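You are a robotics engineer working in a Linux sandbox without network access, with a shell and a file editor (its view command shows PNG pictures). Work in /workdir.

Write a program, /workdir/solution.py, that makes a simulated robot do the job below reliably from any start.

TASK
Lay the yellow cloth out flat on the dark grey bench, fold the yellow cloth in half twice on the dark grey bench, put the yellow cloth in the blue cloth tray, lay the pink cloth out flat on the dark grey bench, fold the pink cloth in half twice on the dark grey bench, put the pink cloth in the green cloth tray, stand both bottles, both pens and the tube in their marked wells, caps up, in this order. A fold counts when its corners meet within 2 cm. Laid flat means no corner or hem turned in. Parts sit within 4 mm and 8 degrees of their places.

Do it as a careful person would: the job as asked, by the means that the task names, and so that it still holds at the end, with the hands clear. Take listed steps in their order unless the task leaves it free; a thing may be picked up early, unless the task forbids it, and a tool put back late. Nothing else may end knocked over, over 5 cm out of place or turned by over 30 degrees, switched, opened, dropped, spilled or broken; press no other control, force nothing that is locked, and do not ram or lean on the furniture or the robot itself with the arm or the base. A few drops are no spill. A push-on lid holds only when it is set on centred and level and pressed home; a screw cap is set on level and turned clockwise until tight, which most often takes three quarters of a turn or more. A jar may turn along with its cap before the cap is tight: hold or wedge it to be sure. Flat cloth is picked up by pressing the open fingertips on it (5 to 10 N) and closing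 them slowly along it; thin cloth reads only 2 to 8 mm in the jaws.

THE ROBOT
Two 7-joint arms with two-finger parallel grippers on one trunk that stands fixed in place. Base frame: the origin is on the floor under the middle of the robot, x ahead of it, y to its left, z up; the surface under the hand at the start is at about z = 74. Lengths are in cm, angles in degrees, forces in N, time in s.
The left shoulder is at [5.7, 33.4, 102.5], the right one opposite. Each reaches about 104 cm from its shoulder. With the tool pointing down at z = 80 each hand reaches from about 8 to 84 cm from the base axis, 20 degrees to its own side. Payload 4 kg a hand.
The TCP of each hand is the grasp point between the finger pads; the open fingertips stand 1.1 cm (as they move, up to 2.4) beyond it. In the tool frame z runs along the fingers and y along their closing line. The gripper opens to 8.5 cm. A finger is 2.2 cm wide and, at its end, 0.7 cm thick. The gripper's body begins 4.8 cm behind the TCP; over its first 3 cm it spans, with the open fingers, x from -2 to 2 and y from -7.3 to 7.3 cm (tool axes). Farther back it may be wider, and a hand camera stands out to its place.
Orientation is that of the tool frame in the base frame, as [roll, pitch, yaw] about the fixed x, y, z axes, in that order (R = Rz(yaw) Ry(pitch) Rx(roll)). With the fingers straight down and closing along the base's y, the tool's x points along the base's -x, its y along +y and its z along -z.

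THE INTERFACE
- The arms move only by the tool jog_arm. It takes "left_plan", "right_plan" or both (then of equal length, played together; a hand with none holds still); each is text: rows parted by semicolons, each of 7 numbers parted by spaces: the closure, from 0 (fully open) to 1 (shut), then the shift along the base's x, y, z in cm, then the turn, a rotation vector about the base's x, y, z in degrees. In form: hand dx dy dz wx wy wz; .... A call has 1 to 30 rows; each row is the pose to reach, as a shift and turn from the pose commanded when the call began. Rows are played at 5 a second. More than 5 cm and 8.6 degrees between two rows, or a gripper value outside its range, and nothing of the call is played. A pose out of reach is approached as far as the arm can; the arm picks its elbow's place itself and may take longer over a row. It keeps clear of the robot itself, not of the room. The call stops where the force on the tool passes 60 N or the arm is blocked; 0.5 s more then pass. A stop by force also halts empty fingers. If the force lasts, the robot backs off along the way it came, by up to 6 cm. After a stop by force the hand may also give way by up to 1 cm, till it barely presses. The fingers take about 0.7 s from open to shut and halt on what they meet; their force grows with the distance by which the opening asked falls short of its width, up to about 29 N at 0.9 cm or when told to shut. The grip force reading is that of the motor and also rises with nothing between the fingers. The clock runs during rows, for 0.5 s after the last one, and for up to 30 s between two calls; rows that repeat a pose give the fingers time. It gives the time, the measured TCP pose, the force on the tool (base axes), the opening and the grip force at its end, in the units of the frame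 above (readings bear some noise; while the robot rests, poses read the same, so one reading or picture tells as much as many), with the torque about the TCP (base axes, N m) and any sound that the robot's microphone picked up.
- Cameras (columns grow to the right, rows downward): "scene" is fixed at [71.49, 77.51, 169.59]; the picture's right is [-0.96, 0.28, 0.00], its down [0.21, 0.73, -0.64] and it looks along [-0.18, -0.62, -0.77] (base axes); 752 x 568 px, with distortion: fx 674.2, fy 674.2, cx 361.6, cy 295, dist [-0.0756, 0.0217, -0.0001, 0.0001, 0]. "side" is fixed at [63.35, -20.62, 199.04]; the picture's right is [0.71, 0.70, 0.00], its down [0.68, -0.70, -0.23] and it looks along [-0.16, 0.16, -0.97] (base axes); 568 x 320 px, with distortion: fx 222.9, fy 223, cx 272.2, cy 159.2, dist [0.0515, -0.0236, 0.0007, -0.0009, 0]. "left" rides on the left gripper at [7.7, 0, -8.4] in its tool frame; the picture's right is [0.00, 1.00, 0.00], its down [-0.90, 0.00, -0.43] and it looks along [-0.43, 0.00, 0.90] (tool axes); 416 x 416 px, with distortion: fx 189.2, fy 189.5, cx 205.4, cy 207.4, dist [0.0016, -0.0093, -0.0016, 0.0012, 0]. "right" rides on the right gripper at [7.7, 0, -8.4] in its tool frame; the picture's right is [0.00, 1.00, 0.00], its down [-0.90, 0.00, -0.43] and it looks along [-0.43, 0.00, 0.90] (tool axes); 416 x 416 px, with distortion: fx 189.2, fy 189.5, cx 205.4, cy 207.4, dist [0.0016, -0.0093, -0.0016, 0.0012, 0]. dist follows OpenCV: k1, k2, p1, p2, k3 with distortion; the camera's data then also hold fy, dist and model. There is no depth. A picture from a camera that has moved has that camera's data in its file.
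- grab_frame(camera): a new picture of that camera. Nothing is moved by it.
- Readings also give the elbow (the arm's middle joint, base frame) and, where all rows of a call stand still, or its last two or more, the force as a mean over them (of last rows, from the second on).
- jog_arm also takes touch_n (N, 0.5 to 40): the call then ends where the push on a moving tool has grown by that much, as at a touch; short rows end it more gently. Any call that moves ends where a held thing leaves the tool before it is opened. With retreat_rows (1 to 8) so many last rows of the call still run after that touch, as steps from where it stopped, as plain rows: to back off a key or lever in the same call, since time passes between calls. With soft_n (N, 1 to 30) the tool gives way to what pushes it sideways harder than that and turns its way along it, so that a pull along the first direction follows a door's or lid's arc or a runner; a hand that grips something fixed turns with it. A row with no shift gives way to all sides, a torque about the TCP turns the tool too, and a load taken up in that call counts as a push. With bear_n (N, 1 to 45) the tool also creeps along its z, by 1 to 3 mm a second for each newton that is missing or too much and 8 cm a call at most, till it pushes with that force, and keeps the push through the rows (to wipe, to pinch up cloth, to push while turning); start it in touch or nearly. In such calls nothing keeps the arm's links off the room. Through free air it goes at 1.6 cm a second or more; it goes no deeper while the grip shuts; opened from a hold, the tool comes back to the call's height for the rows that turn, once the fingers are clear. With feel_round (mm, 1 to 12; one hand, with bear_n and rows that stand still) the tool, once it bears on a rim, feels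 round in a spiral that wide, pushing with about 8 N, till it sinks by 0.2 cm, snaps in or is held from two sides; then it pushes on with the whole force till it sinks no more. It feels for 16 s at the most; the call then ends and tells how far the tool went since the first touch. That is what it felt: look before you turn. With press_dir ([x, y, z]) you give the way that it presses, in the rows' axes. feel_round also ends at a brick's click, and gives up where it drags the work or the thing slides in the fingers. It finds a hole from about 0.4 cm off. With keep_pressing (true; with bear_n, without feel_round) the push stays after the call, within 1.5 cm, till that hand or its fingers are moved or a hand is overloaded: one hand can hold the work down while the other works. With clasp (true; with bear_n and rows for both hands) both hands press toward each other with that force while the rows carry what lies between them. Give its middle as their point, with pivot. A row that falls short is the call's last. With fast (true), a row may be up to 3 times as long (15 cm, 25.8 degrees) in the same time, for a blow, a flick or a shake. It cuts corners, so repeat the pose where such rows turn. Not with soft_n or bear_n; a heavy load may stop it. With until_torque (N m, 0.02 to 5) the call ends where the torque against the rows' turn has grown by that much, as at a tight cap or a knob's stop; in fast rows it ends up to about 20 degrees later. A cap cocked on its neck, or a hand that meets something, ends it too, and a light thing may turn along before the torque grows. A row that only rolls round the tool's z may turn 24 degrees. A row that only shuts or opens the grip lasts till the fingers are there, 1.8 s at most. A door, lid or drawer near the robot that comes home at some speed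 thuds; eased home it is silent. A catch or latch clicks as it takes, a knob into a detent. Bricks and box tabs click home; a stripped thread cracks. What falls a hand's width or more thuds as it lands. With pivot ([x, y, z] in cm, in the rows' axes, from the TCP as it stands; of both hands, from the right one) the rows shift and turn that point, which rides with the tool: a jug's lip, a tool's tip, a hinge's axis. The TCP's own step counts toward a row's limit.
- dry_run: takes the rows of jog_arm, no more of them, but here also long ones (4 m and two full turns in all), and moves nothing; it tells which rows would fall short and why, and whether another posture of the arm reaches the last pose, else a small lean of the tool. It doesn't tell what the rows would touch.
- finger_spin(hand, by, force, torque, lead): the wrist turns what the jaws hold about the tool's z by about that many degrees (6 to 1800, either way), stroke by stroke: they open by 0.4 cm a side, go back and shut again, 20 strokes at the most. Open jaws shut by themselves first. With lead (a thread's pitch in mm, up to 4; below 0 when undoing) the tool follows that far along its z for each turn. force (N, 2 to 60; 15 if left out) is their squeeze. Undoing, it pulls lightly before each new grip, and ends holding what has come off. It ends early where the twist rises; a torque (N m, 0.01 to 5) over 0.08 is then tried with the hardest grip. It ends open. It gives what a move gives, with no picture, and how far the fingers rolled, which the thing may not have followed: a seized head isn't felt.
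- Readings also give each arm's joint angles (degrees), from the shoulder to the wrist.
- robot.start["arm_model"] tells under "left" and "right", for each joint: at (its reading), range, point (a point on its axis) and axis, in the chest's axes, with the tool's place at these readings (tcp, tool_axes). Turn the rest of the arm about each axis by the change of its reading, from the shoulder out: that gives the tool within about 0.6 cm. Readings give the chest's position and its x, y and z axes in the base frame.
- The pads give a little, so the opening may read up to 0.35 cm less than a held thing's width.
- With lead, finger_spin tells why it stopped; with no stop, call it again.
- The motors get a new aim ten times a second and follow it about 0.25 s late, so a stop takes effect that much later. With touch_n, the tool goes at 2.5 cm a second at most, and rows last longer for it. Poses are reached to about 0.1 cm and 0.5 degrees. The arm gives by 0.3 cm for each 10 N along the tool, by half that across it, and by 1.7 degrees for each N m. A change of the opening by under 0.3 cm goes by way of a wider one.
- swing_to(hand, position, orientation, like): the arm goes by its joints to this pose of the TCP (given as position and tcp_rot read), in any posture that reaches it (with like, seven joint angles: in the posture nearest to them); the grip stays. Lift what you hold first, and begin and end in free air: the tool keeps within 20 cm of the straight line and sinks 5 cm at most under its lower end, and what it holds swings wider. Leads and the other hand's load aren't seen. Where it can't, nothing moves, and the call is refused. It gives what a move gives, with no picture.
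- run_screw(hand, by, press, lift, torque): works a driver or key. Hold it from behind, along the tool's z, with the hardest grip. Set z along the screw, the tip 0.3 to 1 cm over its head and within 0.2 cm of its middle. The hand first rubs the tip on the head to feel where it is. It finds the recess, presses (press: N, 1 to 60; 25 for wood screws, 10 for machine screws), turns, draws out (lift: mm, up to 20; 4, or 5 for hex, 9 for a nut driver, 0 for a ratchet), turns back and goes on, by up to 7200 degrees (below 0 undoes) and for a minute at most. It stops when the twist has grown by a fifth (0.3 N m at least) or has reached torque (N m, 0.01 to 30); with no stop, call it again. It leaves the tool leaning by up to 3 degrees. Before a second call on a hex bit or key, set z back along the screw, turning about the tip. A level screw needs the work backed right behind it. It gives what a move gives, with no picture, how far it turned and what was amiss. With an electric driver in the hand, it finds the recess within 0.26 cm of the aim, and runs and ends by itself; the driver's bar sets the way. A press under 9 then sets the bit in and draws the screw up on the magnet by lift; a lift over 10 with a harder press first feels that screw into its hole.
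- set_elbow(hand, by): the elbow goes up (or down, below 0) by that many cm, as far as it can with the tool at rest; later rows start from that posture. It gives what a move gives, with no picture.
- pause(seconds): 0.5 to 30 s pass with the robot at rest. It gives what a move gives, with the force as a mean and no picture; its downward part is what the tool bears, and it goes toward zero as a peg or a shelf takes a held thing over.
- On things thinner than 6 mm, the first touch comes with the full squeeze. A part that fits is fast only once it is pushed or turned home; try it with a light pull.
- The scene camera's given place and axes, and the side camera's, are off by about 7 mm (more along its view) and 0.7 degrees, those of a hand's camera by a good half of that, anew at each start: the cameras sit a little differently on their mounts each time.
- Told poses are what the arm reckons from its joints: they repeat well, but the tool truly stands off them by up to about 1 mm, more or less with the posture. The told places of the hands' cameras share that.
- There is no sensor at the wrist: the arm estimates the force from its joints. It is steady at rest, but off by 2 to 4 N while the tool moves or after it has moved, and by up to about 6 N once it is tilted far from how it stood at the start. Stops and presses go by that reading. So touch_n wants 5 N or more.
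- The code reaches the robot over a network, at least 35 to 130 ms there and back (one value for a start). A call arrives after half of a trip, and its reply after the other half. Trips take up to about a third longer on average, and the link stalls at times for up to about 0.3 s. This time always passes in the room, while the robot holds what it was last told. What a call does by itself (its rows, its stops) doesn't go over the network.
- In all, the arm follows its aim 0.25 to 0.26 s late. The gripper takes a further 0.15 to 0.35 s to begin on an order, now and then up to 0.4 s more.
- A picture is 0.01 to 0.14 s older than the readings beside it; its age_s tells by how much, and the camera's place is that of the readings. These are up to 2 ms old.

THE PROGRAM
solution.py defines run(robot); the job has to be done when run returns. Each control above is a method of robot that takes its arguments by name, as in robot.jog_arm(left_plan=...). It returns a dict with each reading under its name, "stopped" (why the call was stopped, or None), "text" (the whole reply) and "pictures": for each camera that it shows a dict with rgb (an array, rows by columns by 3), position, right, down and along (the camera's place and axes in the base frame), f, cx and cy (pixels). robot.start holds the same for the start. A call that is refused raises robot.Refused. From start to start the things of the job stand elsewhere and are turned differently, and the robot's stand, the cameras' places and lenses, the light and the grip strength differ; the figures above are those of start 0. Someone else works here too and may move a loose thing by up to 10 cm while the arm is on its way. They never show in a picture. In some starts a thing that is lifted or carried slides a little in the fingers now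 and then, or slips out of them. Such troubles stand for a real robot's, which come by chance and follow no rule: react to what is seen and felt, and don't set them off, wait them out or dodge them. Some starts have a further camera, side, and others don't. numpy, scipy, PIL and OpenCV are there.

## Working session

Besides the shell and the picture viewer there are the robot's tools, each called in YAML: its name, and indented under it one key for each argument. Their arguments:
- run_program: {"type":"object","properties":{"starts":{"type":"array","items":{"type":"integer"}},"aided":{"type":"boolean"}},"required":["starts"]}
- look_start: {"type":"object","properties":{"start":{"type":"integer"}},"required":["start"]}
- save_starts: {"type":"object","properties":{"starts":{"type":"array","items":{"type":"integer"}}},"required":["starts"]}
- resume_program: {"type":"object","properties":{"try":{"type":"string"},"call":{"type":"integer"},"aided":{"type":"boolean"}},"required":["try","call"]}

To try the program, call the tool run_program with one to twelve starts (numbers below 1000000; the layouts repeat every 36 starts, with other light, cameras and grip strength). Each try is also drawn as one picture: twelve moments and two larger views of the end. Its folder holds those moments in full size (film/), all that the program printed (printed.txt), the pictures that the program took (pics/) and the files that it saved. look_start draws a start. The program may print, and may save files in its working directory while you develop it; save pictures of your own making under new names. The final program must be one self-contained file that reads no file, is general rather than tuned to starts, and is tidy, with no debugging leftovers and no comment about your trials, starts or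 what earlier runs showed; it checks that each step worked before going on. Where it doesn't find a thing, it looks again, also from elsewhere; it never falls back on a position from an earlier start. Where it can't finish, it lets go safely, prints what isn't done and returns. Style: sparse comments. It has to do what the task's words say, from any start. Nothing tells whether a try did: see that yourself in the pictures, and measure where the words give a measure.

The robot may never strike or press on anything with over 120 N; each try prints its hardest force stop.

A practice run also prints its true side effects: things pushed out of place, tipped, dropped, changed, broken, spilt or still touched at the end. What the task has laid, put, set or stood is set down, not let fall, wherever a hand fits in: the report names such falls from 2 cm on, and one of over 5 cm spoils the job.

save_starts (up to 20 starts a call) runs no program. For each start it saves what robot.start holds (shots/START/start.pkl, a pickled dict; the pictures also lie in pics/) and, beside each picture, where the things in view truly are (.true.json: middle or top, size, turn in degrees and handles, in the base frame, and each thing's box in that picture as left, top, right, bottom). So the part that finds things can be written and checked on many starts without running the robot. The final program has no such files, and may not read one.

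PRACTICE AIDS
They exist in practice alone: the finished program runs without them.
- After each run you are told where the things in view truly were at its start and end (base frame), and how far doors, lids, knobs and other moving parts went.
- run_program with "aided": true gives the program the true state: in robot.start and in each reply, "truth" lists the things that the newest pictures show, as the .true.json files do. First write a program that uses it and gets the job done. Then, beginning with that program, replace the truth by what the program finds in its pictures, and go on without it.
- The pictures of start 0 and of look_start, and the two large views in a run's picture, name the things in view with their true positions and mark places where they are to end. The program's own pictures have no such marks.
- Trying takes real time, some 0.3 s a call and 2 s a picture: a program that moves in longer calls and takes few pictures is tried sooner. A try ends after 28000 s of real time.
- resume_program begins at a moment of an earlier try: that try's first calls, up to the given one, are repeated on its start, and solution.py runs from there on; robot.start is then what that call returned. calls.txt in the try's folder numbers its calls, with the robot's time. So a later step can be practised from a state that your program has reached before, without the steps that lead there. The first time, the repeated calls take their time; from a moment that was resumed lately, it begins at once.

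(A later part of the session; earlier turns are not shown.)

```bash
cd /workdir && for s in 10 12 19 38 53 6 8 45 15 27 22; do echo "== $s"; grep -B1 '^SHORT' runs/054_start$s/log.txt | grep -v '^--' | cut -c1-420 | sed 's/the hand would fall short//' | head -8; done | cut -c1-330 | head -90
```

```text
== 10
#276 jog_ 13s t=632.1 l 40.6 -5.6 90.3 y179 l16,-1 F1,-1,-3 w0.24/33 r 52.2 -5.7 90.9 y-181 l-16,0 F1,0,-0 w0.32/33   
SHORT ['left hand out of reach, approached as far as the arm can: row 5 (row 5: the arm would meet the other arm; short by 0.4 cm and 0.0 degrees)'] [([75.1, 31.9, 29.3, 97.5, -4.2, 43.4, -47.6], [12.39, 11.4, 138.01]), ([39.4, 49.7, 29.4, 61.3, -26.5, 89.6, -13.4], [31.4, -13.0, 129.52])]
#282 jog_ 1s t=645.0 l 44.4 -11.7 88.2 y179 l14,-1 F-1,-1,-2 w3.75/0 r 54.4 -14.4 89.3 y-181 l-14,0 F-1,2,0 w3.75/0   
SHORT ['left hand out of reach, approached as far as the arm can: row 1 (row 1: the arm would meet the other arm; short by 1.4 cm and 1.0 degrees)'] [([79.4, 45.5, 44.1, 82.6, -24.7, 52.6, -33.4], [12.29, 3.3, 131.6]), ([33.7, 47.5, 31.7, 69.5, -25.3, 82.9, -2.9], [32.4, -16.19, 130.59])]
#382 jog_ 4s t=877.9 l 39.2 -1.6 95.4 y155 l11,-0 F-1,-1,-4 w5.43/0 r 53.9 -9.9 94.7 y-159 l-12,-0 F-1,1,1 w5.43/0   
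SHORT ['left hand out of reach, approached as far as the arm can: row 11 (row 11: the arm would meet the other arm; short by 1.1 cm and 4.0 degrees)'] [([85.0, 28.3, 49.4, 97.8, -17.0, 54.8, -7.3], [8.52, 12.79, 139.28]), ([39.5, 46.3, 36.8, 62.5, -27.4, 91.2, 14.4], [30.11, -14.0, 131.29])]
#383 jog_ 4s t=881.2 l 36.0 -6.0 89.6 y180 l16,-0 F-1,1,-2 w4.56/0 r 55.7 -5.9 89.0 y-180 l-16,0 F-2,1,-2 w4.51/0   
SHORT ['left hand out of reach, approached as far as the arm can: row 7 (row 7: the arm would meet the other arm; short by 1.1 cm and 0.0 degrees)'] [([95.9, 37.0, 54.3, 102.1, -24.1, 45.6, -34.9], [4.1, 7.28, 135.82]), ([35.7, 55.0, 28.5, 53.2, -27.3, 91.9, -12.1], [34.51, -13.31, 126.41])]
== 12
#123 jog_ 4s t=292.2 l 41.2 -11.3 100.4 y119 l0,0 F0,-1,2 w7.00/0 r 49.6 -28.6 99.3 y-125 l0,-0 F-2,4,1 w7.00/0   
SHORT ['left hand out of reach, approached as far as the arm can: row 5 (row 5: the arm would meet the other arm; short by 1.8 cm and 5.0 degrees)'] [([45.5, 38.0, -12.4, 60.9, 7.9, 81.8, 4.9], [24.51, 15.0, 135.69]), ([-133.9, -35.9, -107.8, 90.0, -34.4, 79.6, 84.5], [22.4, -13.88, 136.19])]
#125 jog_ 2s t=296.7 l 29.6 -17.9 94.6 y157 l-0,-0 F-1,-2,1 w4.52/0   
SHORT ['left hand out of reach, approached as far as the arm can: row 1 (row 1: the arm would meet the other arm; short by 3.6 cm and 0.0 degrees)'] [([62.4, 38.7, -4.8, 69.5, 3.1, 71.8, -43.7], [18.69, 9.99, 135.29])]
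#308 jog_ 4s t=746.0 l 40.1 -10.0 96.6 y148 l11,-0 F-1,-0,0 w5.76/0 r 53.3 -21.0 96.0 y-153 l-11,0 F-0,3,-0 w5.76/0   
SHORT ['left hand out of reach, approached as far as the arm can: row 10 (row 10: the arm would meet the other arm; short by 1.0 cm and 4.0 degrees)'] [([57.1, 31.6, 1.5, 79.5, 8.6, 62.9, -27.3], [18.39, 14.79, 138.3]), ([30.6, 38.5, 33.9, 73.7, -20.8, 85.1, 30.3], [29.1, -20.09, 135.19])]
#309 jog_ 3s t=748.8 l 35.5 -15.4 90.1 y179 l16,-0 F-1,-0,-0 w4.56/0 r 56.0 -15.7 89.0 y-181 l-16,0 F1,2,-0 w4.49/0   
SHORT ['left hand out of reach, approached as far as the arm can: row 8 (row 8: the arm would meet the other arm; short by 2.1 cm and 0.0 degrees)'] [([72.7, 37.5, 10.6, 83.4, 9.8, 52.8, -69.3], [14.2, 8.61, 135.8]), ([29.1, 50.2, 28.4, 63.8, -23.8, 86.7, -2.9], [34.69, -17.72, 129.2])]
== 19
#403 jog_ 7s t=959.2 l 40.0 -4.8 96.6 y148 l11,0 F0,0,-1 w5.80/0 r 53.2 -15.6 95.9 y-152 l-11,-0 F-1,-2,1 w5.80/0   
SHORT ['left hand out of reach, approached as far as the arm can: row 10 (row 10: the arm would meet the other arm; short by 1.0 cm and 4.0 degrees)'] [([14.2, 49.5, -78.1, 86.5, 59.0, 84.2, -63.3], [36.9, 26.2, 130.3]), ([39.7, 42.6, 43.5, 70.1, -27.9, 89.2, 29.9], [28.6, -15.18, 133.21])]
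#404 jog_ 3s t=962.0 l 34.5 -10.3 90.6 y180 l16,-0 F0,0,-0 w4.46/0 r 56.0 -10.2 89.0 y-180 l-16,-0 F0,-1,1 w4.46/0   
SHORT ['left hand out of reach, approached as far as the arm can: row 8 (row 8: the arm would meet the other arm; short by 3.1 cm and 0.0 degrees)'] [([29.4, 48.3, -64.3, 92.0, 61.6, 73.7, -108.3], [33.49, 18.5, 130.89]), ([31.9, 52.5, 25.5, 57.8, -23.2, 89.2, -9.4], [34.8, -15.8, 127.91])]
#405 jog_ 3s t=966.7 l 34.5 -10.4 93.4 y180 l16,-0 F-1,0,0 w4.46/0   
SHORT ['left hand out of reach, approached as far as the arm can: row 1 (row 1: the arm would meet the other arm; short by 1.0 cm and 0.0 degrees)'] [([96.3, 36.0, 51.0, 92.4, -18.1, 54.1, -44.2], [4.01, 7.89, 136.2])]
== 38
#487 jog_ 5s t=1104.5 l 42.4 -9.1 92.9 y169 l14,-0 F0,0,1 w4.88/0 r 60.0 -12.3 92.2 y-173 l-15,-0 F-1,0,0 w4.80/0   
SHORT ['left hand out of reach, approached as far as the arm can: row 13 (row 13: the arm would meet the other arm; short by 1.0 cm and 4.0 degrees)'] [([49.4, 34.0, -9.7, 84.1, 20.8, 56.2, -56.8], [21.61, 15.61, 137.42]), ([23.5, 54.6, 15.0, 44.6, -15.4, 96.3, -5.9], [37.79, -19.78, 126.68])]
#496 jog_ 18s t=1126.0 l 45.4 -10.9 89.4 y180 l16,0 F1,0,-1 w0.35/42 r 57.0 -11.0 90.9 y-180 l-16,-0 F-1,1,-1 w0.53/28   
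SHORT ['left hand out of reach, approached as far as the arm can: row 5 (row 5: the arm would meet the other arm; short by 1.6 cm and 0.0 degrees)'] [([73.8, 41.7, 33.1, 82.6, -11.5, 50.2, -43.2], [14.48, 6.1, 133.7]), ([26.8, 52.1, 16.4, 53.1, -16.6, 92.0, -12.7], [35.99, -18.5, 128.2])]
#499 jog_ 1s t=1130.2 l 54.3 -10.8 81.2 y180 l16,-0 F-1,-1,-0 w3.04/0 r 65.9 -10.9 84.3 y-179 l-10,2 F-1,0,1 w3.04/0   
SHORT ['left hand out of reach, approached as far as the arm can: row 1 (row 1: the arm would meet the other arm; short by 2.6 cm and 0.0 degrees)'] [([61.7, 53.6, 28.1, 73.4, -15.1, 45.5, -37.0], [22.7, 3.3, 127.2]), ([22.2, 63.4, 15.4, 39.1, -18.0, 87.5, -11.3], [41.1, -19.29, 121.2])]
#500 jog_ 1s t=1131.0 l 54.2 -10.9 82.4 y180 l16,-0 F1,-0,0 w3.04/0 r 65.9 -10.9 84.6 y-180 l-9,3 F0,1,-1 w3.04/0   
SHORT ['left hand out of reach, approached as far as the arm can: row 1 (row 1: the arm would meet the other arm; short by 1.3 cm and 0.0 degrees)'] [([62.0, 52.6, 28.4, 73.0, -14.7, 46.8, -37.2], [22.31, 3.6, 127.8]), ([22.0, 62.9, 15.2, 39.6, -18.3, 87.3, -11.5], [40.99, -19.5, 121.48])]
== 53
#500 jog_ 3s t=1183.1 l 40.8 -3.8 97.8 y142 l9,-0 F-2,2,1 w6.12/0 r 52.5 -17.2 97.1 y-145 l-10,0 F-2,0,1 w6.08/0   
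SHORT ['left hand out of reach, approached as far as the arm can: row 9 (row 9: the arm would meet the other arm; short by 1.0 cm and 4.0 degrees)'] [([71.0, 27.4, 31.4, 87.6, -9.0, 62.0, -1.6], [12.99, 14.6, 139.7]), ([41.7, 40.2, 47.7, 73.8, -28.5, 88.0, 40.0], [27.01, -15.31, 134.32])]
#501 jog_ 3s t=1186.9 l 33.9 -9.8 91.3 y178 l16,0 F-2,1,-0 w4.48/0 r 59.5 -10.5 91.0 y-180 l-16,-0 F-1,-0,0 w4.48/0   
SHORT ["left hand out of reach, approached as far as the arm can: row 8 (row 8: the arm would meet the robot's body; short by 0.7 cm and 2.0 degrees)"] [([99.5, 39.0, 55.8, 95.4, -23.7, 52.2, -37.9], [2.32, 6.31, 134.8]), ([28.9, 57.5, 28.3, 43.6, -26.4, 98.9, -10.1], [37.5, -16.32, 124.79])]
#502 jog_ 1s t=1188.1 l 33.9 -9.7 101.6 y178 l16,0 F-2,1,0 w4.52/0   
SHORT ['left hand out of reach, approached as far as the arm can: row 3 (row 3: the arm would meet the other arm; short by 0.4 cm and 0.0 degrees)'] [([102.0, 32.5, 61.1, 85.2, -17.8, 67.1, -40.3], [2.0, 10.19, 137.71])]
== 6
#328 jog_ 1s t=749.7 l 44.4 -7.9 87.0 y180 l16,-0 F1,1,0 w3.75/0 r 54.8 -9.3 89.3 y-181 l-14,0 F1,0,-0 w3.75/0   
SHORT ['left hand out of reach, approached as far as the arm can: row 1 (row 1: the arm would meet the other arm; short by 3.2 cm and 2.0 degrees)'] [([85.7, 48.0, 57.0, 91.1, -37.0, 50.5, -21.8], [9.19, 1.52, 130.29]), ([35.1, 50.3, 27.9, 62.3, -24.5, 86.2, -9.5], [33.0, -14.79, 129.08])]
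#375 jog_ 7s t=864.5 l 36.7 -2.4 94.2 y156 l6,0 F1,1,2 w5.15/0 r 57.7 -7.8 93.7 y-187 l-0,0 F2,-1,2 w5.24/0   
SHORT ['left hand out of reach, approached as far as the arm can: row 16 (row 16: the arm would meet the other arm; short by 1.0 cm and 4.0 degrees)'] [([23.9, 31.6, -43.7, 94.3, 30.8, 62.3, -53.4], [26.09, 24.9, 138.61]), ([43.1, 43.8, 35.6, 67.6, -24.7, 76.0, -16.6], [27.89, -13.4, 132.6])]
#377 jog_ 2s t=870.6 l 30.3 -5.2 92.8 y176 l8,0 F1,0,1 w4.56/0   
SHORT ['left hand out of reach, approached as far as the arm can: row 1 (row 1: the arm would meet the other arm; short by 2.4 cm and 0.0 degrees)'] [([102.2, 34.6, 62.4, 100.8, -28.8, 59.3, -27.4], [1.7, 8.99, 136.8])]
== 8
#333 jog_ 13s t=743.8 l 39.1 -3.7 90.5 y180 l16,-0 F-2,0,0 w0.31/43 r 50.9 -3.8 91.0 y-181 l-16,0 F0,1,-0 w0.62/10   
SHORT ['left hand out of reach, approached as far as the arm can: row 5 (row 5: the arm would meet the other arm; short by 0.5 cm and 0.0 degrees)'] [([77.5, 29.4, 31.1, 101.9, -3.4, 41.9, -48.3], [11.19, 12.7, 138.99]), ([42.3, 49.4, 31.2, 62.4, -28.3, 89.4, -13.8], [30.2, -11.8, 129.6])]
#338 jog_ 13s t=756.2 l 36.0 -18.4 84.7 y180 l16,9 F-1,0,1 w3.04/0 r 47.9 -18.3 85.0 y-181 l-16,8 F-0,-0,-0 w3.04/0   
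SHORT ['left hand out of reach, approached as far as the arm can: row 5 (row 5: the arm would meet the other arm; short by 0.4 cm and 2.0 degrees)'] [([99.4, 81.7, 100.2, 69.5, -70.0, 92.3, -26.5], [0.51, -8.4, 107.91]), ([30.4, 42.7, 31.0, 90.3, -30.9, 71.0, 10.9], [31.2, -19.0, 133.2])]
#339 jog_ 1s t=757.4 l 36.1 -18.4 84.6 y180 l16,9 F-2,0,1 w3.04/0 r 47.8 -18.4 85.1 y-181 l-16,7 F0,1,-0 w3.04/0   
SHORT ['left hand out of reach, approached as far as the arm can: row 1 (row 1: the arm would meet the other arm; short by 0.3 cm and 2.0 degrees)'] [([99.4, 81.8, 100.2, 69.5, -70.0, 92.2, -26.5], [0.51, -8.4, 107.91]), ([26.0, 41.5, 23.4, 89.9, -25.8, 69.3, 6.3], [31.51, -21.21, 133.81])]
== 45
#565 jog_ 1s t=1333.2 l 44.6 -8.9 88.2 y180 l15,-0 F0,-1,-0 w3.85/0 r 54.9 -11.3 89.2 y-180 l-14,-0 F0,-1,2 w3.81/0   
SHORT ['left hand out of reach, approached as far as the arm can: row 1 (row 1: the arm would meet the other arm; short by 1.6 cm and 1.0 degrees)'] [([76.5, 42.0, 39.7, 87.4, -20.0, 48.8, -34.8], [13.3, 5.5, 133.51]), ([33.3, 49.2, 26.7, 64.3, -22.8, 84.8, -7.9], [33.07, -15.9, 129.69])]
== 15
#468 jog_ 3s t=1158.2 l 42.0 -10.1 91.7 y178 l16,1 F1,0,-1 w4.52/0 r 61.1 -10.0 91.0 y-178 l-14,0 F1,-0,-0 w4.49/0   
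SHORT ['left hand out of reach, approached as far as the arm can: row 14 (row 14: the arm would meet the other arm; short by 1.1 cm and 4.0 degrees)'] [([72.7, 36.3, 25.6, 85.0, -2.5, 52.4, -49.8], [14.01, 9.2, 136.19]), ([23.0, 57.5, 10.0, 40.1, -12.6, 96.4, -14.7], [38.9, -19.59, 125.01])]
== 27
#234 jog_ 10s t=509.6 l 37.1 -10.6 89.3 y177 l0,-0 F0,-1,-1 w0.16/42 r 60.6 -11.8 89.4 y-182 l0,0 F1,-0,0 w0.24/42   
SHORT ['left hand out of reach, approached as far as the arm can: row 5 (row 5: the arm would meet the other arm; short by 0.3 cm and 1.0 degrees)'] [([54.8, 38.1, 0.7, 81.1, -0.4, 60.6, -51.4], [21.41, 12.12, 135.6]), ([34.4, 45.8, 26.8, 69.2, -20.3, 69.2, -10.0], [31.4, -16.4, 131.59])]
#237 jog_ 2s t=514.9 l 45.9 -10.6 81.0 y177 l0,-0 F-0,-0,-1 w2.97/0 r 69.5 -11.7 83.8 y-182 l0,0 F-0,-1,0 w3.05/0   
SHORT ['left hand out of reach, approached as far as the arm can: row 1 (row 1: the arm would meet the other arm; short by 2.7 cm and 0.0 degrees)'] [([42.0, 51.4, -10.7, 72.0, 10.0, 57.3, -51.6], [30.79, 11.42, 128.81]), ([24.2, 60.4, 17.0, 46.5, -15.3, 74.4, -13.9], [39.71, -18.5, 123.1])]
#238 jog_ 1s t=515.7 l 45.8 -10.5 82.0 y177 l0,-0 F0,-0,-1 w2.97/0 r 69.5 -11.7 83.9 y-182 l-0,0 F-0,-1,0 w3.05/0   
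SHORT ['left hand out of reach, approached as far as the arm can: row 1 (row 1: the arm would meet the other arm; short by 1.7 cm and 0.0 degrees)'] [([42.0, 50.7, -10.8, 71.5, 9.9, 58.5, -51.4], [30.5, 11.7, 129.2]), ([23.9, 60.9, 16.9, 45.1, -15.4, 75.7, -13.9], [39.91, -18.6, 122.81])]
#239 jog_ 1s t=516.5 l 45.9 -10.5 82.0 y177 l0,-0 F-0,-1,-2 w2.97/0 r 69.4 -11.7 83.9 y-182 l0,0 F1,-0,0 w3.05/0   
SHORT ['left hand out of reach, approached as far as the arm can: row 1 (row 1: the arm would meet the other arm; short by 1.8 cm and 0.0 degrees)'] [([42.0, 50.7, -10.8, 71.5, 9.9, 58.5, -51.4], [30.5, 11.7, 129.2]), ([24.2, 60.2, 16.9, 46.7, -15.3, 74.4, -13.8], [39.59, -18.51, 123.2])]
== 22
#248 jog_ 1s t=568.1 r 18.7 -41.4 76.6 y-69 l-8,23 F2,-1,-2 w6.04/0  {'bear_n': 8, 'press_dir': [0, 0, -1]} 
SHORT ["right hand out of reach, approached as far as the arm can: row 3 (row 3: the arm would meet the robot's body; short by 0.0 cm and 0.0 degrees)"] [([80.1, -83.0, 93.1, 142.5, 64.9, 74.4, 73.1], [0.01, -74.3, 108.19])]
#261 jog_ 2s t=587.2 l 58.8 16.9 107.0 y180 l3,-1 F1,-1,1 w8.52/0 r 60.0 -10.8 107.0 y-180 l3,1 F2,0,0 w8.52/0   
SHORT ['right hand out of reach, approached as far as the arm can: row 2 (row 2: joint 1 at its end (1 is at the shoulder); short by 2.1 cm and 1.0 degrees)'] [([9.8, 32.4, -13.9, 58.9, 7.5, 86.2, -21.5], [28.18, 29.71, 138.08]), ([175.2, -53.5, 96.4, 51.7, 58.5, 104.4, -49.6], [39.41, -34.59, 127.99])]
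#262 jog_ 2s t=589.2 l 48.4 34.9 107.0 y180 l1,-0 F1,-1,0 w8.52/0 r 50.2 -6.2 107.1 y-180 l1,0 F0,-0,-0 w8.52/0   
SHORT ['right hand out of reach, approached as far as the arm can: row 6 (row 6: joint 1 at its end (1 is at the shoulder); short by 2.1 cm and 0.0 degrees)'] [([-11.6, 16.0, -11.9, 83.6, 3.1, 80.2, -0.2], [17.1, 35.91, 143.01]), ([175.4, -48.4, 94.4, 66.7, 50.6, 101.5, -64.8], [36.99, -34.28, 130.9])]
```

```bash
cd /workdir && awk '/^#308 /,/^#345 /' runs/054_start45/log.txt | cut -c1-260; ls runs/054_start45/pics | sed -n 1,200p | tr '\n' ' ' | cut -c1-2500
```

```text
#308 jog_ 2s t=730.6 l 49.5 10.6 107.0 y180 l0,-0 F1,0,-1 w8.51/0 r 49.4 -14.4 107.0 y-180 l0,-0 F2,2,0 w8.51/0   
#309 grab 1s t=730.6 left  
#310 grab 1s t=730.6 right  
SEEN yellow area 193 notch 0.58 [13.7, 13.2, 14.1, 13.9] dent 0.23 whole  TRUE 0.27 75.8 [0.8, 0.4, 1.4, 1.0] at [[56.5, 3.3, 74.6], [56.5, 4.1, 74.4], [56.6, 3.8, 74.2], [55.8, 2.7, 74.1]]
#311 jog_ 3s t=733.7 r 61.0 -34.6 101.0 y-180 l-0,-0 F-0,-0,-0 w8.51/0   
#312 grab 1s t=733.7 right  
#313 jog_ 2s t=735.7 r 70.1 -34.7 101.1 y-180 l2,0 F-0,0,2 w8.51/0   
#314 grab 1s t=735.7 right  
#315 jog_ 2s t=738.1 r 51.0 -34.6 100.8 y-180 l0,-0 F-1,1,-1 w8.51/0   
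#316 grab 1s t=738.1 right  
#317 jog_ 2s t=739.7 r 60.9 -46.7 100.9 y-180 l0,0 F-0,0,-0 w8.51/0   
#318 grab 1s t=739.7 right  
NOSE [50.09, -10.2] [0.05, -1.0] lacking -0.16
#319 jog_ 2s t=742.0 l 38.0 36.1 104.0 y150 l-0,0 F1,-1,-2 w8.51/0   
#320 jog_ 2s t=744.3 r 50.2 -12.0 87.1 y-177 l-3,54 F-2,1,1 w3.18/0   
#321 grab 1s t=744.3 right  
UNMOVED 0.0
#322 jog_ 1s t=746.1 r 50.2 -12.1 77.4 y-177 l-3,54 F-0,0,2 w3.18/0   
#323 jog_ 3s t=747.7 r 50.1 -10.1 77.5 y-177 l-3,54 F-0,-2,2 w3.18/0   
#324 jog_ 9s t=750.1 r 50.1 -10.4 76.6 y-177 l-2,54 F-1,-0,2 w0.33/18   
#325 jog_ 11s t=752.1 r 50.1 -10.4 76.6 y-177 l-2,54 F-0,1,1 w0.30/41   
#326 jog_ 53s t=758.6 r 64.6 -41.8 78.1 y-182 l2,40 F-2,1,5 w0.30/40   
#327 jog_ 7s t=759.4 r 64.5 -42.7 78.0 y-182 l1,40 F0,2,6 w0.30/41   
#328 jog_ 9s t=760.8 r 64.5 -42.0 78.8 y-182 l2,40 F0,2,3 w2.96/0   
#329 jog_ 8s t=763.1 r 64.3 -44.6 86.8 y-182 l0,0 F1,1,1 w2.96/0   
#330 jog_ 2s t=764.5 r 60.7 -35.5 101.1 y-180 l-0,-0 F-1,2,-0 w8.51/0   
#331 grab 1s t=764.5 right  
#332 jog_ 2s t=766.5 r 69.8 -35.6 101.0 y-180 l2,0 F1,0,-1 w8.51/0   
#333 grab 1s t=766.5 right  
#334 jog_ 3s t=768.9 r 50.7 -35.6 101.0 y-180 l0,0 F-1,1,0 w8.51/0   
#335 grab 1s t=768.9 right  
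#336 jog_ 2s t=771.1 r 60.7 -47.5 101.1 y-180 l-0,-0 F-0,0,1 w8.51/0   
#337 grab 1s t=771.1 right  
#338 jog_ 2s t=773.3 r 75.0 -43.0 100.9 y-180 l12,-1 F-1,1,0 w8.51/0   
#339 grab 1s t=773.3 right  
#340 jog_ 2s t=775.8 r 42.6 -27.6 101.0 y-180 l1,-0 F0,1,0 w8.51/0   
#341 grab 1s t=775.8 right  
#342 jog_ 1s t=776.6 l 38.0 36.0 104.0 y150 l-0,0 F1,-1,-0 w8.51/0 r 42.7 -27.6 101.0 y-180 l0,-0 F-0,0,1 w8.51/0   
#343 jog_ 2s t=779.3 l 49.5 10.7 107.0 y150 l0,0 F1,0,0 w8.51/0 r 49.5 -14.3 107.1 y-180 l0,-0 F-1,-0,0 w8.51/0   
#344 grab 1s t=779.3 left  
#345 grab 1s t=779.3 right  
000_left.json 000_left.png 000_right.json 000_right.png 000_scene.json 000_scene.png 000_side.json 000_side.png 002_left.json 002_left.png 003_right.json 003_right.png 006_left.json 006_left.png 007_right.json 007_right.png 009_left.json 009_left.png 010_right.json 010_right.png 014_left.json 014_left.png 026_left.json 026_left.png 030_left.json 030_left.png 041_left.json 041_left.png 044_left.json 044_left.png 045_right.json 045_right.png 059_left.json 059_left.png 060_right.json 060_right.png 062_left.json 062_left.png 063_right.json 063_right.png 087_left.json 087_left.png 088_right.json 088_right.png 111_left.json 111_left.png 112_right.json 112_right.png 129_left.json 129_left.png 130_right.json 130_right.png 147_left.json 147_left.png 148_right.json 148_right.png 164_left.json 164_left.png 165_right.json 165_right.png 178_left.json 178_left.png 179_right.json 179_right.png 194_left.json 194_left.png 195_right.json 195_right.png 211_left.json 211_left.png 212_right.json 212_right.png 229_left.json 229_left.png 230_right.json 230_right.png 232_left.json 232_left.png 233_right.json 233_right.png 236_left.json 236_left.png 237_right.json 237_right.png 239_left.json 239_left.png 240_right.json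 240_right.png 242_right.json 242_right.png 244_right.json 244_right.png 247_left.json 247_left.png 257_left.json 257_left.png 260_left.json 260_left.png 269_left.json 269_left.png 271_left.json 271_left.png 272_right.json 272_right.png 274_left.json 274_left.png 275_right.json 275_right.png 292_left.json 292_left.png 293_right.json 293_right.png 295_left.json 295_left.png 296_right.json 296_right.png 298_left.json 298_left.png 299_right.json 299_right.png 312_left.json 312_left.png 313_right.json 313_right.png 315_left.json 315_left.png 316_right.json 316_right.png 318_left.json 318_left.png 319_right.json 319_right.png 321_left.json 321_left.png 322_right.json 322_right.png 328_scene.json 328_scene.png 333_left.json 333_left.png 334_right.json 334_right.png 336_left.json 336_left.png 337_right.json 337_right.png 345_scene.json 345_scene.png 350_left.json 350_left.png 351_right.json 351_right.png 353_right.json 353_right.png 355_right.json 355_right.png 357_right.json 357_right.png 359_right.json 359_right.png 362_right.json 362_right.png 373_right.json 373_right.png 375_right.json 375_right.png 377_right.json 377_right.png 379_right.json 379_right.png 381_right.json 381_right.png 383_right.json 383_right.png 386_left.json 386_left.png 387_right.json 387_right.png 3
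```

View /workdir/runs/054_start45/film.png

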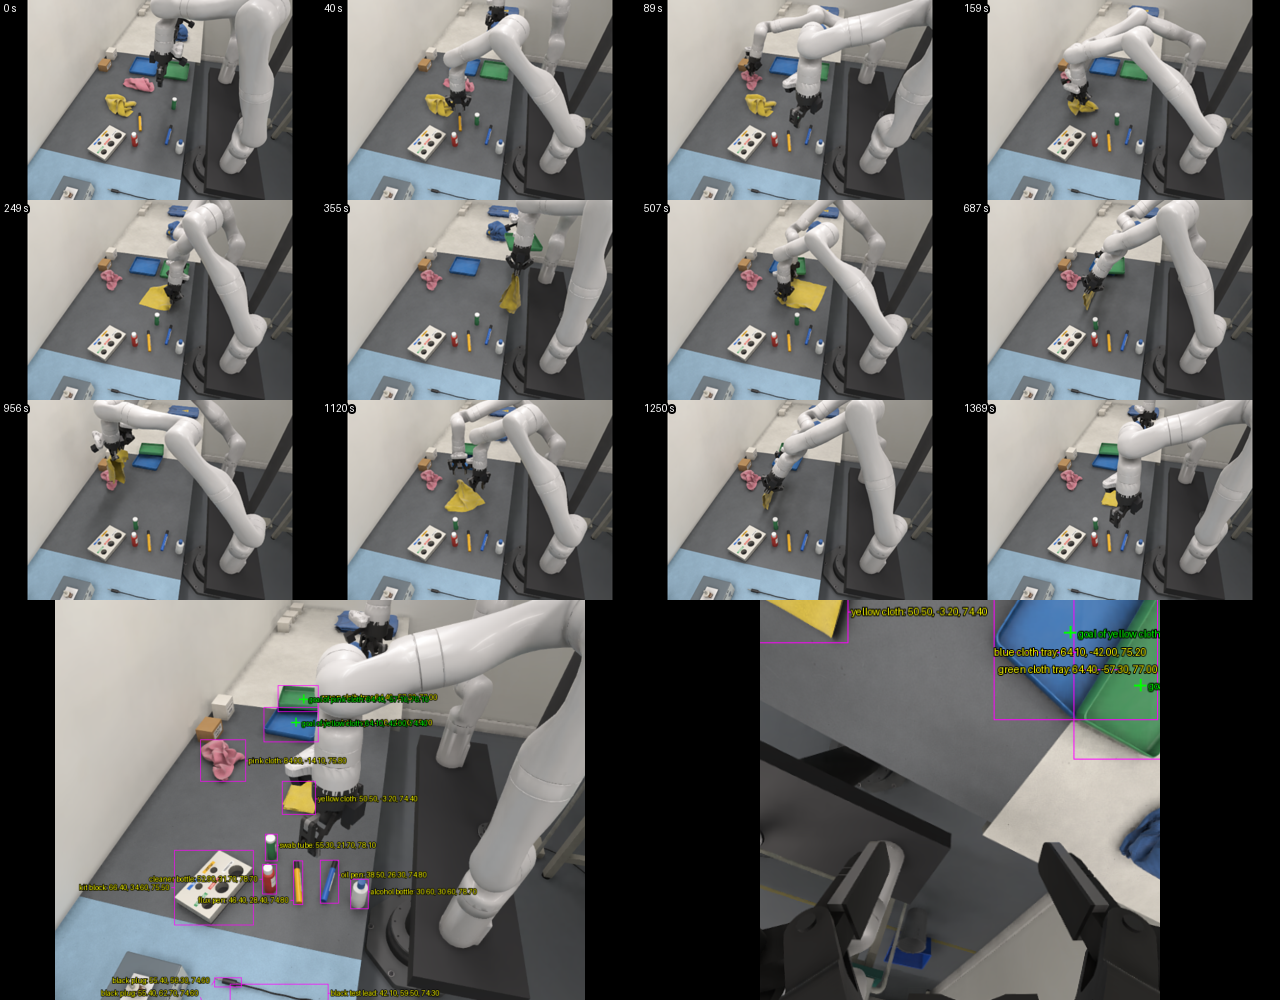

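```bash
cd /workdir && awk '/^#160 /,/^#196 /' runs/054_start45/log.txt | cut -c1-230; grep -h zone runs/054_start45/log.txt
```

```text
#160 jog_ 2s t=437.2 l 49.5 5.9 107.0 y92 l0,0 F1,-0,-1 w8.51/0 r 49.4 -19.2 107.0 y-152 l-0,-0 F-1,2,0 w8.47/0   
#161 grab 1s t=437.2 left  
#162 grab 1s t=437.2 right  
SEEN yellow area 595 notch 2.83 [26.1, 26.6, 26.1, 19.2] dent 1.22 whole  TRUE 0.8 77.2 [16.9, 26.4, 24.8, 23.6] at [[52.5, 6.3, 74.1], [35.6, 5.0, 74.1], [33.5, -21.3, 74.1], [57.7, -16.6, 76.3]]
ROUND stale 0 [([54.1, 2.5], True), ([37.9, 1.3], True)]
#163 jog_ 5s t=442.5 l 54.4 2.5 87.0 y184 l-8,-1 F1,1,0 w4.48/0 r 37.9 1.4 87.1 y-176 l-0,-0 F-1,-0,-0 w4.48/0   
#164 jog_ 2s t=443.8 l 54.4 2.5 77.2 y184 l-8,-1 F1,0,-2 w4.48/0 r 37.8 1.3 77.1 y-176 l0,0 F-0,-0,-0 w4.48/0   
#165 jog_ 4s t=445.6 l 54.4 2.4 76.4 y184 l-8,-0 F-1,2,8 w4.51/2 r 37.9 1.4 76.3 y-176 l0,0 F-1,-0,10 w4.51/1  {'bear_n': 8, 'press_dir': [0, 0, -1]} 
#166 jog_ 18s t=451.2 l 54.6 2.5 76.7 y184 l-8,-1 F2,0,8 w0.37/41 r 37.9 1.4 76.6 y-176 l0,0 F1,-0,12 w0.22/40  {'bear_n': 8, 'press_dir': [0, 0, -1]} 
#167 jog_ 18s t=455.8 l 70.3 1.6 102.9 y258 l13,-14 F2,-1,-2 w0.37/41 r 70.4 -15.1 102.9 y-90 l7,2 F0,1,-1 w0.18/41   
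#168 jog_ 4s t=457.1 l 70.3 1.8 103.0 y258 l13,-14 F2,-3,-1 w0.37/41 r 70.3 -15.3 103.1 y-89 l8,3 F1,2,0 w0.18/41  {'touch_n': 5} stopped in row 3 (right hand): the force on the tool changed by as much as was asked; the commanded 
LAY whole False way -1.0 span 16.66 taut 17.18 flip False
#169 jog_ 12s t=460.3 l 46.0 1.7 77.0 y258 l0,-7 F0,-1,-0 w0.37/41 r 46.0 -15.1 77.0 y-89 l0,0 F-0,2,1 w0.18/41   
#170 jog_ 5s t=462.1 l 46.1 1.6 76.8 y258 l0,-8 F-2,-0,7 w0.37/40 r 46.1 -15.1 76.6 y-89 l0,0 F-1,3,8 w0.18/40  {'bear_n': 8, 'press_dir': [0, 0, -1]} 
#171 jog_ 8s t=464.6 l 43.5 1.7 76.0 y258 l1,-8 F5,1,9 w6.14/3 r 43.3 -15.2 76.0 y-90 l0,0 F2,1,9 w6.07/2   
#172 jog_ 4s t=467.2 l 40.6 1.7 76.7 y258 l-0,-8 F2,-0,-2 w0.00/33 r 40.7 -15.1 76.8 y-90 l0,0 F1,0,2 w0.00/29   
#173 jog_ 6s t=469.0 l 40.7 1.7 76.5 y258 l0,-8 F0,-0,8 w0.00/33 r 40.7 -15.1 76.5 y-90 l0,0 F1,-1,7 w0.00/30  {'bear_n': 8, 'press_dir': [0, 0, -1]} 
#174 jog_ 6s t=470.9 l 34.0 1.6 76.6 y258 l0,-8 F5,1,8 w0.00/33 r 33.8 -15.1 76.5 y-90 l0,0 F2,1,8 w0.00/30  {'bear_n': 8, 'press_dir': [0, 0, -1]} 
#175 jog_ 3s t=472.5 l 33.7 1.8 82.5 y258 l-0,-7 F1,0,-1 w1.29/0 r 33.6 -15.2 82.7 y-90 l-0,-0 F-0,-1,1 w1.29/0   
#176 jog_ 2s t=474.6 l 49.5 5.8 107.0 y258 l0,0 F0,-0,-1 w8.51/0 r 49.5 -19.2 107.0 y-90 l0,0 F0,1,1 w8.51/0   
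#177 grab 1s t=474.6 left  
#178 grab 1s t=474.6 right  
SEEN yellow area 702 notch 3.02 [27.8, 28.2, 27.2, 23.1] dent 1.64 whole  TRUE 0.93 76.4 [20.9, 27.7, 25.4, 23.8] at [[35.2, 0.3, 74.1], [30.7, -20.1, 74.7], [58.1, -24.1, 74.3], [58.9, 1.2, 76.4]]
ROUND stale 0 [([55.8, 0.6], False), ([55.8, -18.8], False)]
#179 jog_ 4s t=480.1 l 55.8 0.6 87.0 y124 l-0,0 F-0,-0,-1 w5.96/0 r 55.9 -18.9 87.0 y-133 l-0,-0 F1,-0,-1 w6.03/0   
#180 jog_ 3s t=481.6 l 55.8 0.6 77.9 y124 l-0,-0 F0,-0,-1 w5.96/0 r 55.8 -18.8 78.0 y-133 l-0,-0 F2,0,1 w6.03/0   
#181 jog_ 5s t=485.3 l 55.8 0.6 77.9 y124 l-0,-0 F1,-0,-1 w0.00/33 r 55.8 -18.8 78.0 y-133 l-0,-0 F1,0,0 w0.00/33   
#182 jog_ 1s t=486.4 l 55.8 0.6 81.5 y124 l-0,-0 F1,1,-1 w0.00/33 r 55.8 -18.8 81.5 y-133 l-0,-0 F-1,2,-0 w0.00/32   
#183 jog_ 2s t=488.6 l 55.8 0.6 76.9 y124 l0,0 F2,-1,-1 w6.07/0 r 55.7 -18.8 76.9 y-133 l0,-0 F-1,2,-0 w5.96/0   
#184 jog_ 34s t=506.6 l 55.8 0.6 76.9 y124 l0,0 F1,-2,-1 w0.11/42 r 55.8 -18.8 76.9 y-133 l0,-0 F-0,1,2 w0.00/34   
#185 jog_ 5s t=507.5 l 55.8 0.6 80.4 y124 l0,0 F1,-1,-1 w0.11/41 r 55.8 -18.8 80.5 y-133 l0,-0 F0,1,-0 w0.00/33   
#186 jog_ 5s t=509.3 r 55.8 -18.8 80.5 y-133 l0,-0 F0,0,-0 w6.07/0   
#187 jog_ 3s t=510.2 r 55.8 -18.8 76.8 y-133 l-0,-0 F0,0,2 w6.07/0   
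#188 jog_ 5s t=512.0 r 55.8 -18.7 76.7 y-133 l1,-0 F-0,0,7 w6.07/0  {'bear_n': 8, 'press_dir': [0, 0, -1]} 
#189 jog_ 30s t=522.5 r 55.9 -18.8 76.5 y-133 l0,-0 F-1,0,8 w0.00/32  {'bear_n': 8, 'press_dir': [0, 0, -1]} 
#190 jog_ 8s t=525.1 l 55.8 0.6 80.4 y124 l0,0 F1,0,0 w3.00/0 r 55.9 -18.7 76.8 y-133 l0,-0 F0,1,4 w3.00/0   
#191 jog_ 2s t=526.4 l 55.8 0.6 87.1 y124 l0,0 F2,-1,-1 w3.00/0 r 55.8 -18.9 86.3 y-133 l-0,0 F-1,-0,2 w3.00/0   
#192 jog_ 2s t=528.8 l 49.5 5.9 106.8 y124 l-0,-0 F1,-0,0 w8.51/0 r 49.6 -19.2 106.9 y-133 l0,-0 F-1,1,0 w8.51/0   
#193 grab 1s t=528.8 left  
#194 grab 1s t=528.8 right  
SEEN yellow area 642 notch 4.88 [27.4, 27.7, 24.6, 23.4] dent 3.66 whole  TRUE 0.85 77.4 [20.8, 26.2, 23.3, 19.9] at [[37.5, 1.5, 74.1], [33.0, -18.8, 74.6], [58.9, -22.5, 75.1], [57.3, 0.7, 76.3]]
CROWDED green [64.5, -21.69] 6.28
#195 jog_ 3s t=532.1 l 42.0 13.9 106.0 y60 l0,-0 F2,1,-3 w8.51/0 r 42.0 -14.0 106.0 y-60 l0,0 F0,1,2 w8.51/0   
#196 grab 1s t=532.1 left  
zone [49.5, -6.7] 28.5
zone [49.5, -1.91] 28.5
```

```bash
cd /workdir && awk '/^#195 /,/^#262 /' runs/054_start22/log.txt | grep -v grab | cut -c1-200; grep -h zone runs/054_start22/log.txt
```

```text
#195 jog_ 13s t=438.3 l 35.0 8.2 80.5 y99 l1,-0 F1,-1,-1 w0.28/38 r 35.1 -12.0 80.6 y-152 l-0,0 F0,2,1 w0.24/38   
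#196 jog_ 5s t=440.1 l 35.0 8.2 80.5 y99 l0,-0 F0,0,0 w3.00/0 r 35.1 -12.0 80.5 y-152 l-0,0 F1,1,0 w3.04/0   
#197 jog_ 1s t=441.1 l 35.0 8.2 87.1 y99 l0,-0 F0,0,-1 w3.00/0 r 35.0 -12.0 87.0 y-152 l-0,0 F0,0,0 w3.04/0   
#198 jog_ 2s t=442.9 l 46.0 10.6 106.9 y99 l-0,0 F-2,-1,-1 w8.48/0 r 46.1 -14.4 107.1 y-152 l0,-0 F1,0,0 w8.52/0   
SEEN pink area 295 notch 5.36 [23.0, 14.9, 15.3, 28.3] dent 5.36 whole  TRUE 0.4 77.4 [13.3, 6.8, 25.2, 25.8] at [[32.3, 10.7, 75.5], [45.3, 13.4, 74.2], [42.0, 7.5, 74.1], [30.6, -15.0, 74.1]]
ROUND stale 1 [([43.8, 9.0], True), ([32.5, 7.5], True)]
#201 jog_ 4s t=447.9 l 44.6 9.1 87.0 y182 l-16,-1 F1,-1,-1 w4.48/0 r 32.1 7.5 87.0 y-173 l8,1 F0,1,-0 w4.52/0   
#202 jog_ 3s t=449.9 l 44.4 9.0 77.4 y182 l-16,-1 F0,-0,0 w4.48/0 r 32.1 7.5 77.2 y-174 l8,1 F1,2,-0 w4.52/0   
#203 jog_ 6s t=451.6 l 44.4 9.0 76.6 y182 l-16,-1 F-0,-0,8 w4.52/1 r 32.1 7.6 76.5 y-174 l8,1 F1,1,7 w4.52/0  {'bear_n': 8, 'press_dir': [0, 0, -1]} 
#204 jog_ 44s t=465.8 l 44.5 8.9 76.8 y182 l-15,-1 F1,-1,7 w0.24/18 r 32.2 7.5 76.8 y-173 l8,1 F1,-0,8 w0.60/22  {'bear_n': 8, 'press_dir': [0, 0, -1]} 
#205 jog_ 19s t=469.8 l 66.8 4.5 103.1 y258 l2,-17 F1,1,1 w0.24/18 r 66.9 -8.2 103.2 y-90 l4,10 F0,-0,-0 w0.40/38   
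#206 jog_ 9s t=471.3 l 66.8 5.3 103.1 y258 l2,-18 F0,-3,1 w0.24/18 r 66.9 -8.9 103.2 y-90 l4,10 F1,3,0 w0.40/38  {'touch_n': 5} stopped in row 4 (left hand): the force on the tool changed by as much a
LAY whole False way -1.0 span 12.46 taut 14.26 flip False
#207 jog_ 22s t=474.6 l 42.5 5.0 77.0 y258 l0,-15 F1,-2,2 w0.24/18 r 42.6 -8.8 77.0 y-90 l-0,8 F0,0,4 w0.40/38   
#208 jog_ 7s t=476.4 l 42.5 4.9 76.8 y258 l0,-15 F1,2,6 w0.24/18 r 42.6 -8.8 76.9 y-90 l-0,8 F-1,-1,8 w0.40/38  {'bear_n': 8, 'press_dir': [0, 0, -1]} 
#209 jog_ 9s t=479.0 l 39.7 4.9 76.0 y258 l1,-15 F2,1,6 w6.12/0 r 39.7 -8.8 76.1 y-90 l0,8 F3,0,3 w6.08/2   
#210 jog_ 5s t=481.6 l 37.1 5.0 77.0 y258 l0,-15 F2,2,0 w0.00/28 r 37.1 -8.8 77.2 y-90 l-0,8 F1,0,-0 w0.00/31   
#211 jog_ 4s t=483.4 l 37.2 5.0 76.8 y258 l0,-15 F-1,2,7 w0.00/27 r 37.1 -8.8 76.5 y-90 l0,8 F1,0,9 w0.00/30  {'bear_n': 8, 'press_dir': [0, 0, -1]} 
#212 jog_ 5s t=485.3 l 30.4 4.9 76.8 y258 l1,-15 F3,-1,9 w0.00/28 r 30.6 -8.8 76.5 y-90 l1,8 F6,-0,8 w0.00/30  {'bear_n': 8, 'press_dir': [0, 0, -1]} 
#213 jog_ 3s t=486.8 l 30.1 5.0 82.7 y258 l0,-15 F-1,1,-1 w1.28/0 r 30.1 -8.9 82.7 y-90 l0,8 F1,1,-0 w1.28/0   
#214 jog_ 2s t=488.8 l 46.0 10.6 107.0 y258 l-0,-0 F0,-1,0 w8.52/0 r 46.0 -14.4 107.0 y-90 l-0,0 F1,-1,0 w8.52/0   
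SEEN pink area 307 notch 8.62 [32.5, 14.7, 32.5, 14.7] dent 6.64 whole  TRUE 0.43 77.1 [12.7, 9.2, 22.5, 26.0] at [[33.0, -6.9, 74.1], [28.9, 5.1, 74.1], [38.0, 3.8, 74.1], [58.9, -4.6, 74.1]]
ROUND stale 2 [([35.0, 5.0], False), ([53.0, -3.6], False)]
#217 jog_ 5s t=495.3 l 35.0 4.9 87.0 y111 l0,-0 F1,-1,0 w6.04/0 r 53.0 -3.6 87.0 y-187 l-0,0 F1,-0,0 w6.04/0   
#218 jog_ 3s t=496.8 l 35.1 5.0 77.9 y111 l-0,0 F1,-1,-1 w6.04/0 r 53.0 -3.6 77.9 y-188 l0,-0 F0,-0,0 w6.04/0   
#219 jog_ 24s t=505.8 l 35.1 5.0 77.9 y111 l0,0 F-0,-1,-0 w0.00/30 r 53.0 -3.6 78.0 y-188 l0,-0 F1,0,-0 w0.20/38   
#220 jog_ 4s t=506.8 l 35.0 5.0 81.4 y111 l0,0 F-0,-2,-2 w0.00/31 r 53.0 -3.5 81.5 y-188 l0,-0 F1,0,0 w0.20/38   
#221 jog_ 7s t=509.0 l 35.1 5.0 77.0 y111 l-0,-0 F0,-2,-0 w6.08/0   
#222 jog_ 24s t=517.9 l 35.0 5.0 77.0 y111 l0,0 F0,0,-1 w0.16/38   
#223 jog_ 3s t=518.9 l 35.1 5.0 80.5 y111 l0,0 F-2,-1,0 w0.16/38   
#224 jog_ 12s t=522.2 l 25.0 8.0 106.0 y46 l0,0 F1,-1,-1 w0.16/38 r 24.9 -11.9 106.0 y-252 l0,-0 F0,0,0 w0.20/38   
#225 jog_ 7s t=524.0 l 25.0 9.9 106.0 y46 l-0,0 F1,-2,1 w0.16/38 r 25.0 -13.8 106.0 y-252 l-0,-0 F2,1,-0 w0.20/38  {'touch_n': 5} stopped in row 6 (left hand): the force on the tool changed by as much
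LAY whole False way 1.0 span 19.91 taut 23.65 flip False
#226 jog_ 12s t=527.4 l 57.0 9.7 80.5 y46 l0,0 F-2,-2,-0 w0.16/38 r 56.9 -13.6 80.5 y-252 l-0,-0 F1,0,0 w0.20/37   
#227 jog_ 5s t=529.2 l 57.0 9.7 80.5 y46 l0,0 F-1,-1,-0 w2.96/0 r 57.0 -13.6 80.5 y-252 l-0,-0 F0,-0,-0 w3.00/0   
#228 jog_ 3s t=530.2 l 57.0 9.8 87.1 y46 l0,0 F-0,0,-1 w2.96/0 r 57.0 -13.6 87.0 y-252 l-0,-0 F0,-0,0 w3.00/0   
#229 jog_ 7s t=532.1 l 46.0 10.5 107.0 y46 l0,-0 F-1,0,0 w8.52/0 r 46.0 -14.4 107.0 y-252 l0,0 F2,0,0 w8.48/0   
SEEN pink area 107 notch 1.98 [16.8, 0.2, 23.2, 12.5] dent 0.54 CUT  TRUE 0.17 106.2 [13.6, 8.0, 20.0, 18.1] at [[40.6, -12.1, 85.9], [46.2, -17.5, 74.8], [42.7, -18.7, 81.9], [45.6, -19.4, 101.7]]
#232 jog_ 11s t=536.7 l 27.2 2.7 106.8 y180 l0,0 F0,-0,0 w8.52/0 r 27.3 -22.2 107.0 y-180 l0,-0 F1,1,0 w8.48/0   
SEEN pink area 137 notch 7.01 [10.2, 21.2, 10.2, 21.2] dent 5.12 whole  TRUE 0.17 106.1 [13.6, 7.8, 19.6, 17.4] at [[23.5, -26.4, 86.1], [30.7, -25.0, 74.7], [29.1, -27.7, 81.8], [32.2, -25.8, 101.1]]
ROUND stale 3 None
#235 jog_ 5s t=539.8 l 38.1 36.0 104.1 y150 l-0,-0 F0,-1,0 w8.52/0   
#236 jog_ 11s t=544.1 r 18.7 -41.4 87.0 y-69 l-8,23 F2,-1,-0 w6.00/0   
#237 jog_ 4s t=545.7 r 18.7 -41.3 79.3 y-69 l-9,22 F2,-0,-1 w5.96/0   
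#238 jog_ 10s t=549.1 r 18.7 -41.4 79.3 y-69 l-9,22 F2,-0,-1 w0.00/31   
#239 jog_ 4s t=550.0 r 18.7 -41.3 82.8 y-69 l-8,22 F2,0,-1 w0.00/30   
#240 jog_ 3s t=552.2 r 18.7 -41.4 78.2 y-69 l-9,23 F0,0,-1 w5.96/0   
#241 jog_ 3s t=556.3 r 18.7 -41.4 78.2 y-69 l-9,23 F1,0,-1 w0.00/31   
#242 jog_ 1s t=557.3 r 18.7 -41.5 81.7 y-69 l-9,23 F2,-0,-1 w0.00/30   
#243 jog_ 2s t=559.5 r 18.7 -41.4 77.1 y-69 l-9,22 F2,-1,-0 w5.96/0   
#244 jog_ 3s t=563.2 r 18.7 -41.3 77.2 y-69 l-9,22 F2,-1,-0 w0.00/30   
#245 jog_ 1s t=564.1 r 18.7 -41.3 80.7 y-69 l-9,22 F2,0,-1 w0.00/30   
#246 jog_ 2s t=565.9 r 18.7 -41.3 80.7 y-69 l-9,22 F2,0,-0 w6.08/0   
#247 jog_ 1s t=566.9 r 18.7 -41.4 77.1 y-69 l-9,23 F1,-1,-1 w6.08/0   
#248 jog_ 1s t=568.1 r 18.7 -41.4 76.6 y-69 l-8,23 F2,-1,-2 w6.04/0  {'bear_n': 8, 'press_dir': [0, 0, -1]} 
SHORT ["right hand out of reach, approached as far as the arm can: row 3 (row 3: the arm would meet the robot's body; short by 0.0 cm and 0.0 degrees)"] [([80.1, -83.0, 93.1, 142.5, 64.9, 74.4, 73.1],
#249 jog_ 5s t=572.8 r 18.7 -41.3 74.5 y-69 l-8,23 F2,0,-0 w0.00/30  {'bear_n': 8, 'press_dir': [0, 0, -1]} 
#250 jog_ 1s t=574.6 r 18.8 -41.4 74.5 y-69 l-8,23 F4,1,-0 w2.96/0   
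#251 jog_ 1s t=576.0 r 18.7 -41.3 87.0 y-69 l-8,22 F2,-0,-2 w3.00/0   
#252 jog_ 3s t=579.4 l 46.1 10.7 107.0 y150 l-0,0 F-1,-0,1 w8.52/0 r 46.1 -14.5 107.0 y-69 l-0,0 F0,0,-1 w8.52/0   
#255 jog_ 3s t=583.9 l 46.0 10.5 107.0 y180 l0,-0 F-2,-1,-0 w8.52/0 r 46.0 -14.3 107.0 y-180 l-0,0 F2,1,1 w8.52/0   
#258 jog_ 2s t=585.8 l 63.8 11.5 107.0 y180 l4,-1 F-1,-0,0 w8.52/0 r 63.7 -15.1 107.1 y-180 l4,1 F0,-0,1 w8.52/0   
#261 jog_ 2s t=587.2 l 58.8 16.9 107.0 y180 l3,-1 F1,-1,1 w8.52/0 r 60.0 -10.8 107.0 y-180 l3,1 F2,0,0 w8.52/0   
SHORT ['right hand out of reach, approached as far as the arm can: row 2 (row 2: joint 1 at its end (1 is at the shoulder); short by 2.1 cm and 1.0 degrees)'] [([9.8, 32.4, -13.9, 58.9, 7.5, 86.2, -21
#262 jog_ 2s t=589.2 l 48.4 34.9 107.0 y180 l1,-0 F1,-1,0 w8.52/0 r 50.2 -6.2 107.1 y-180 l1,0 F0,-0,-0 w8.52/0   
zone [46.0, -1.9] 23.5
```

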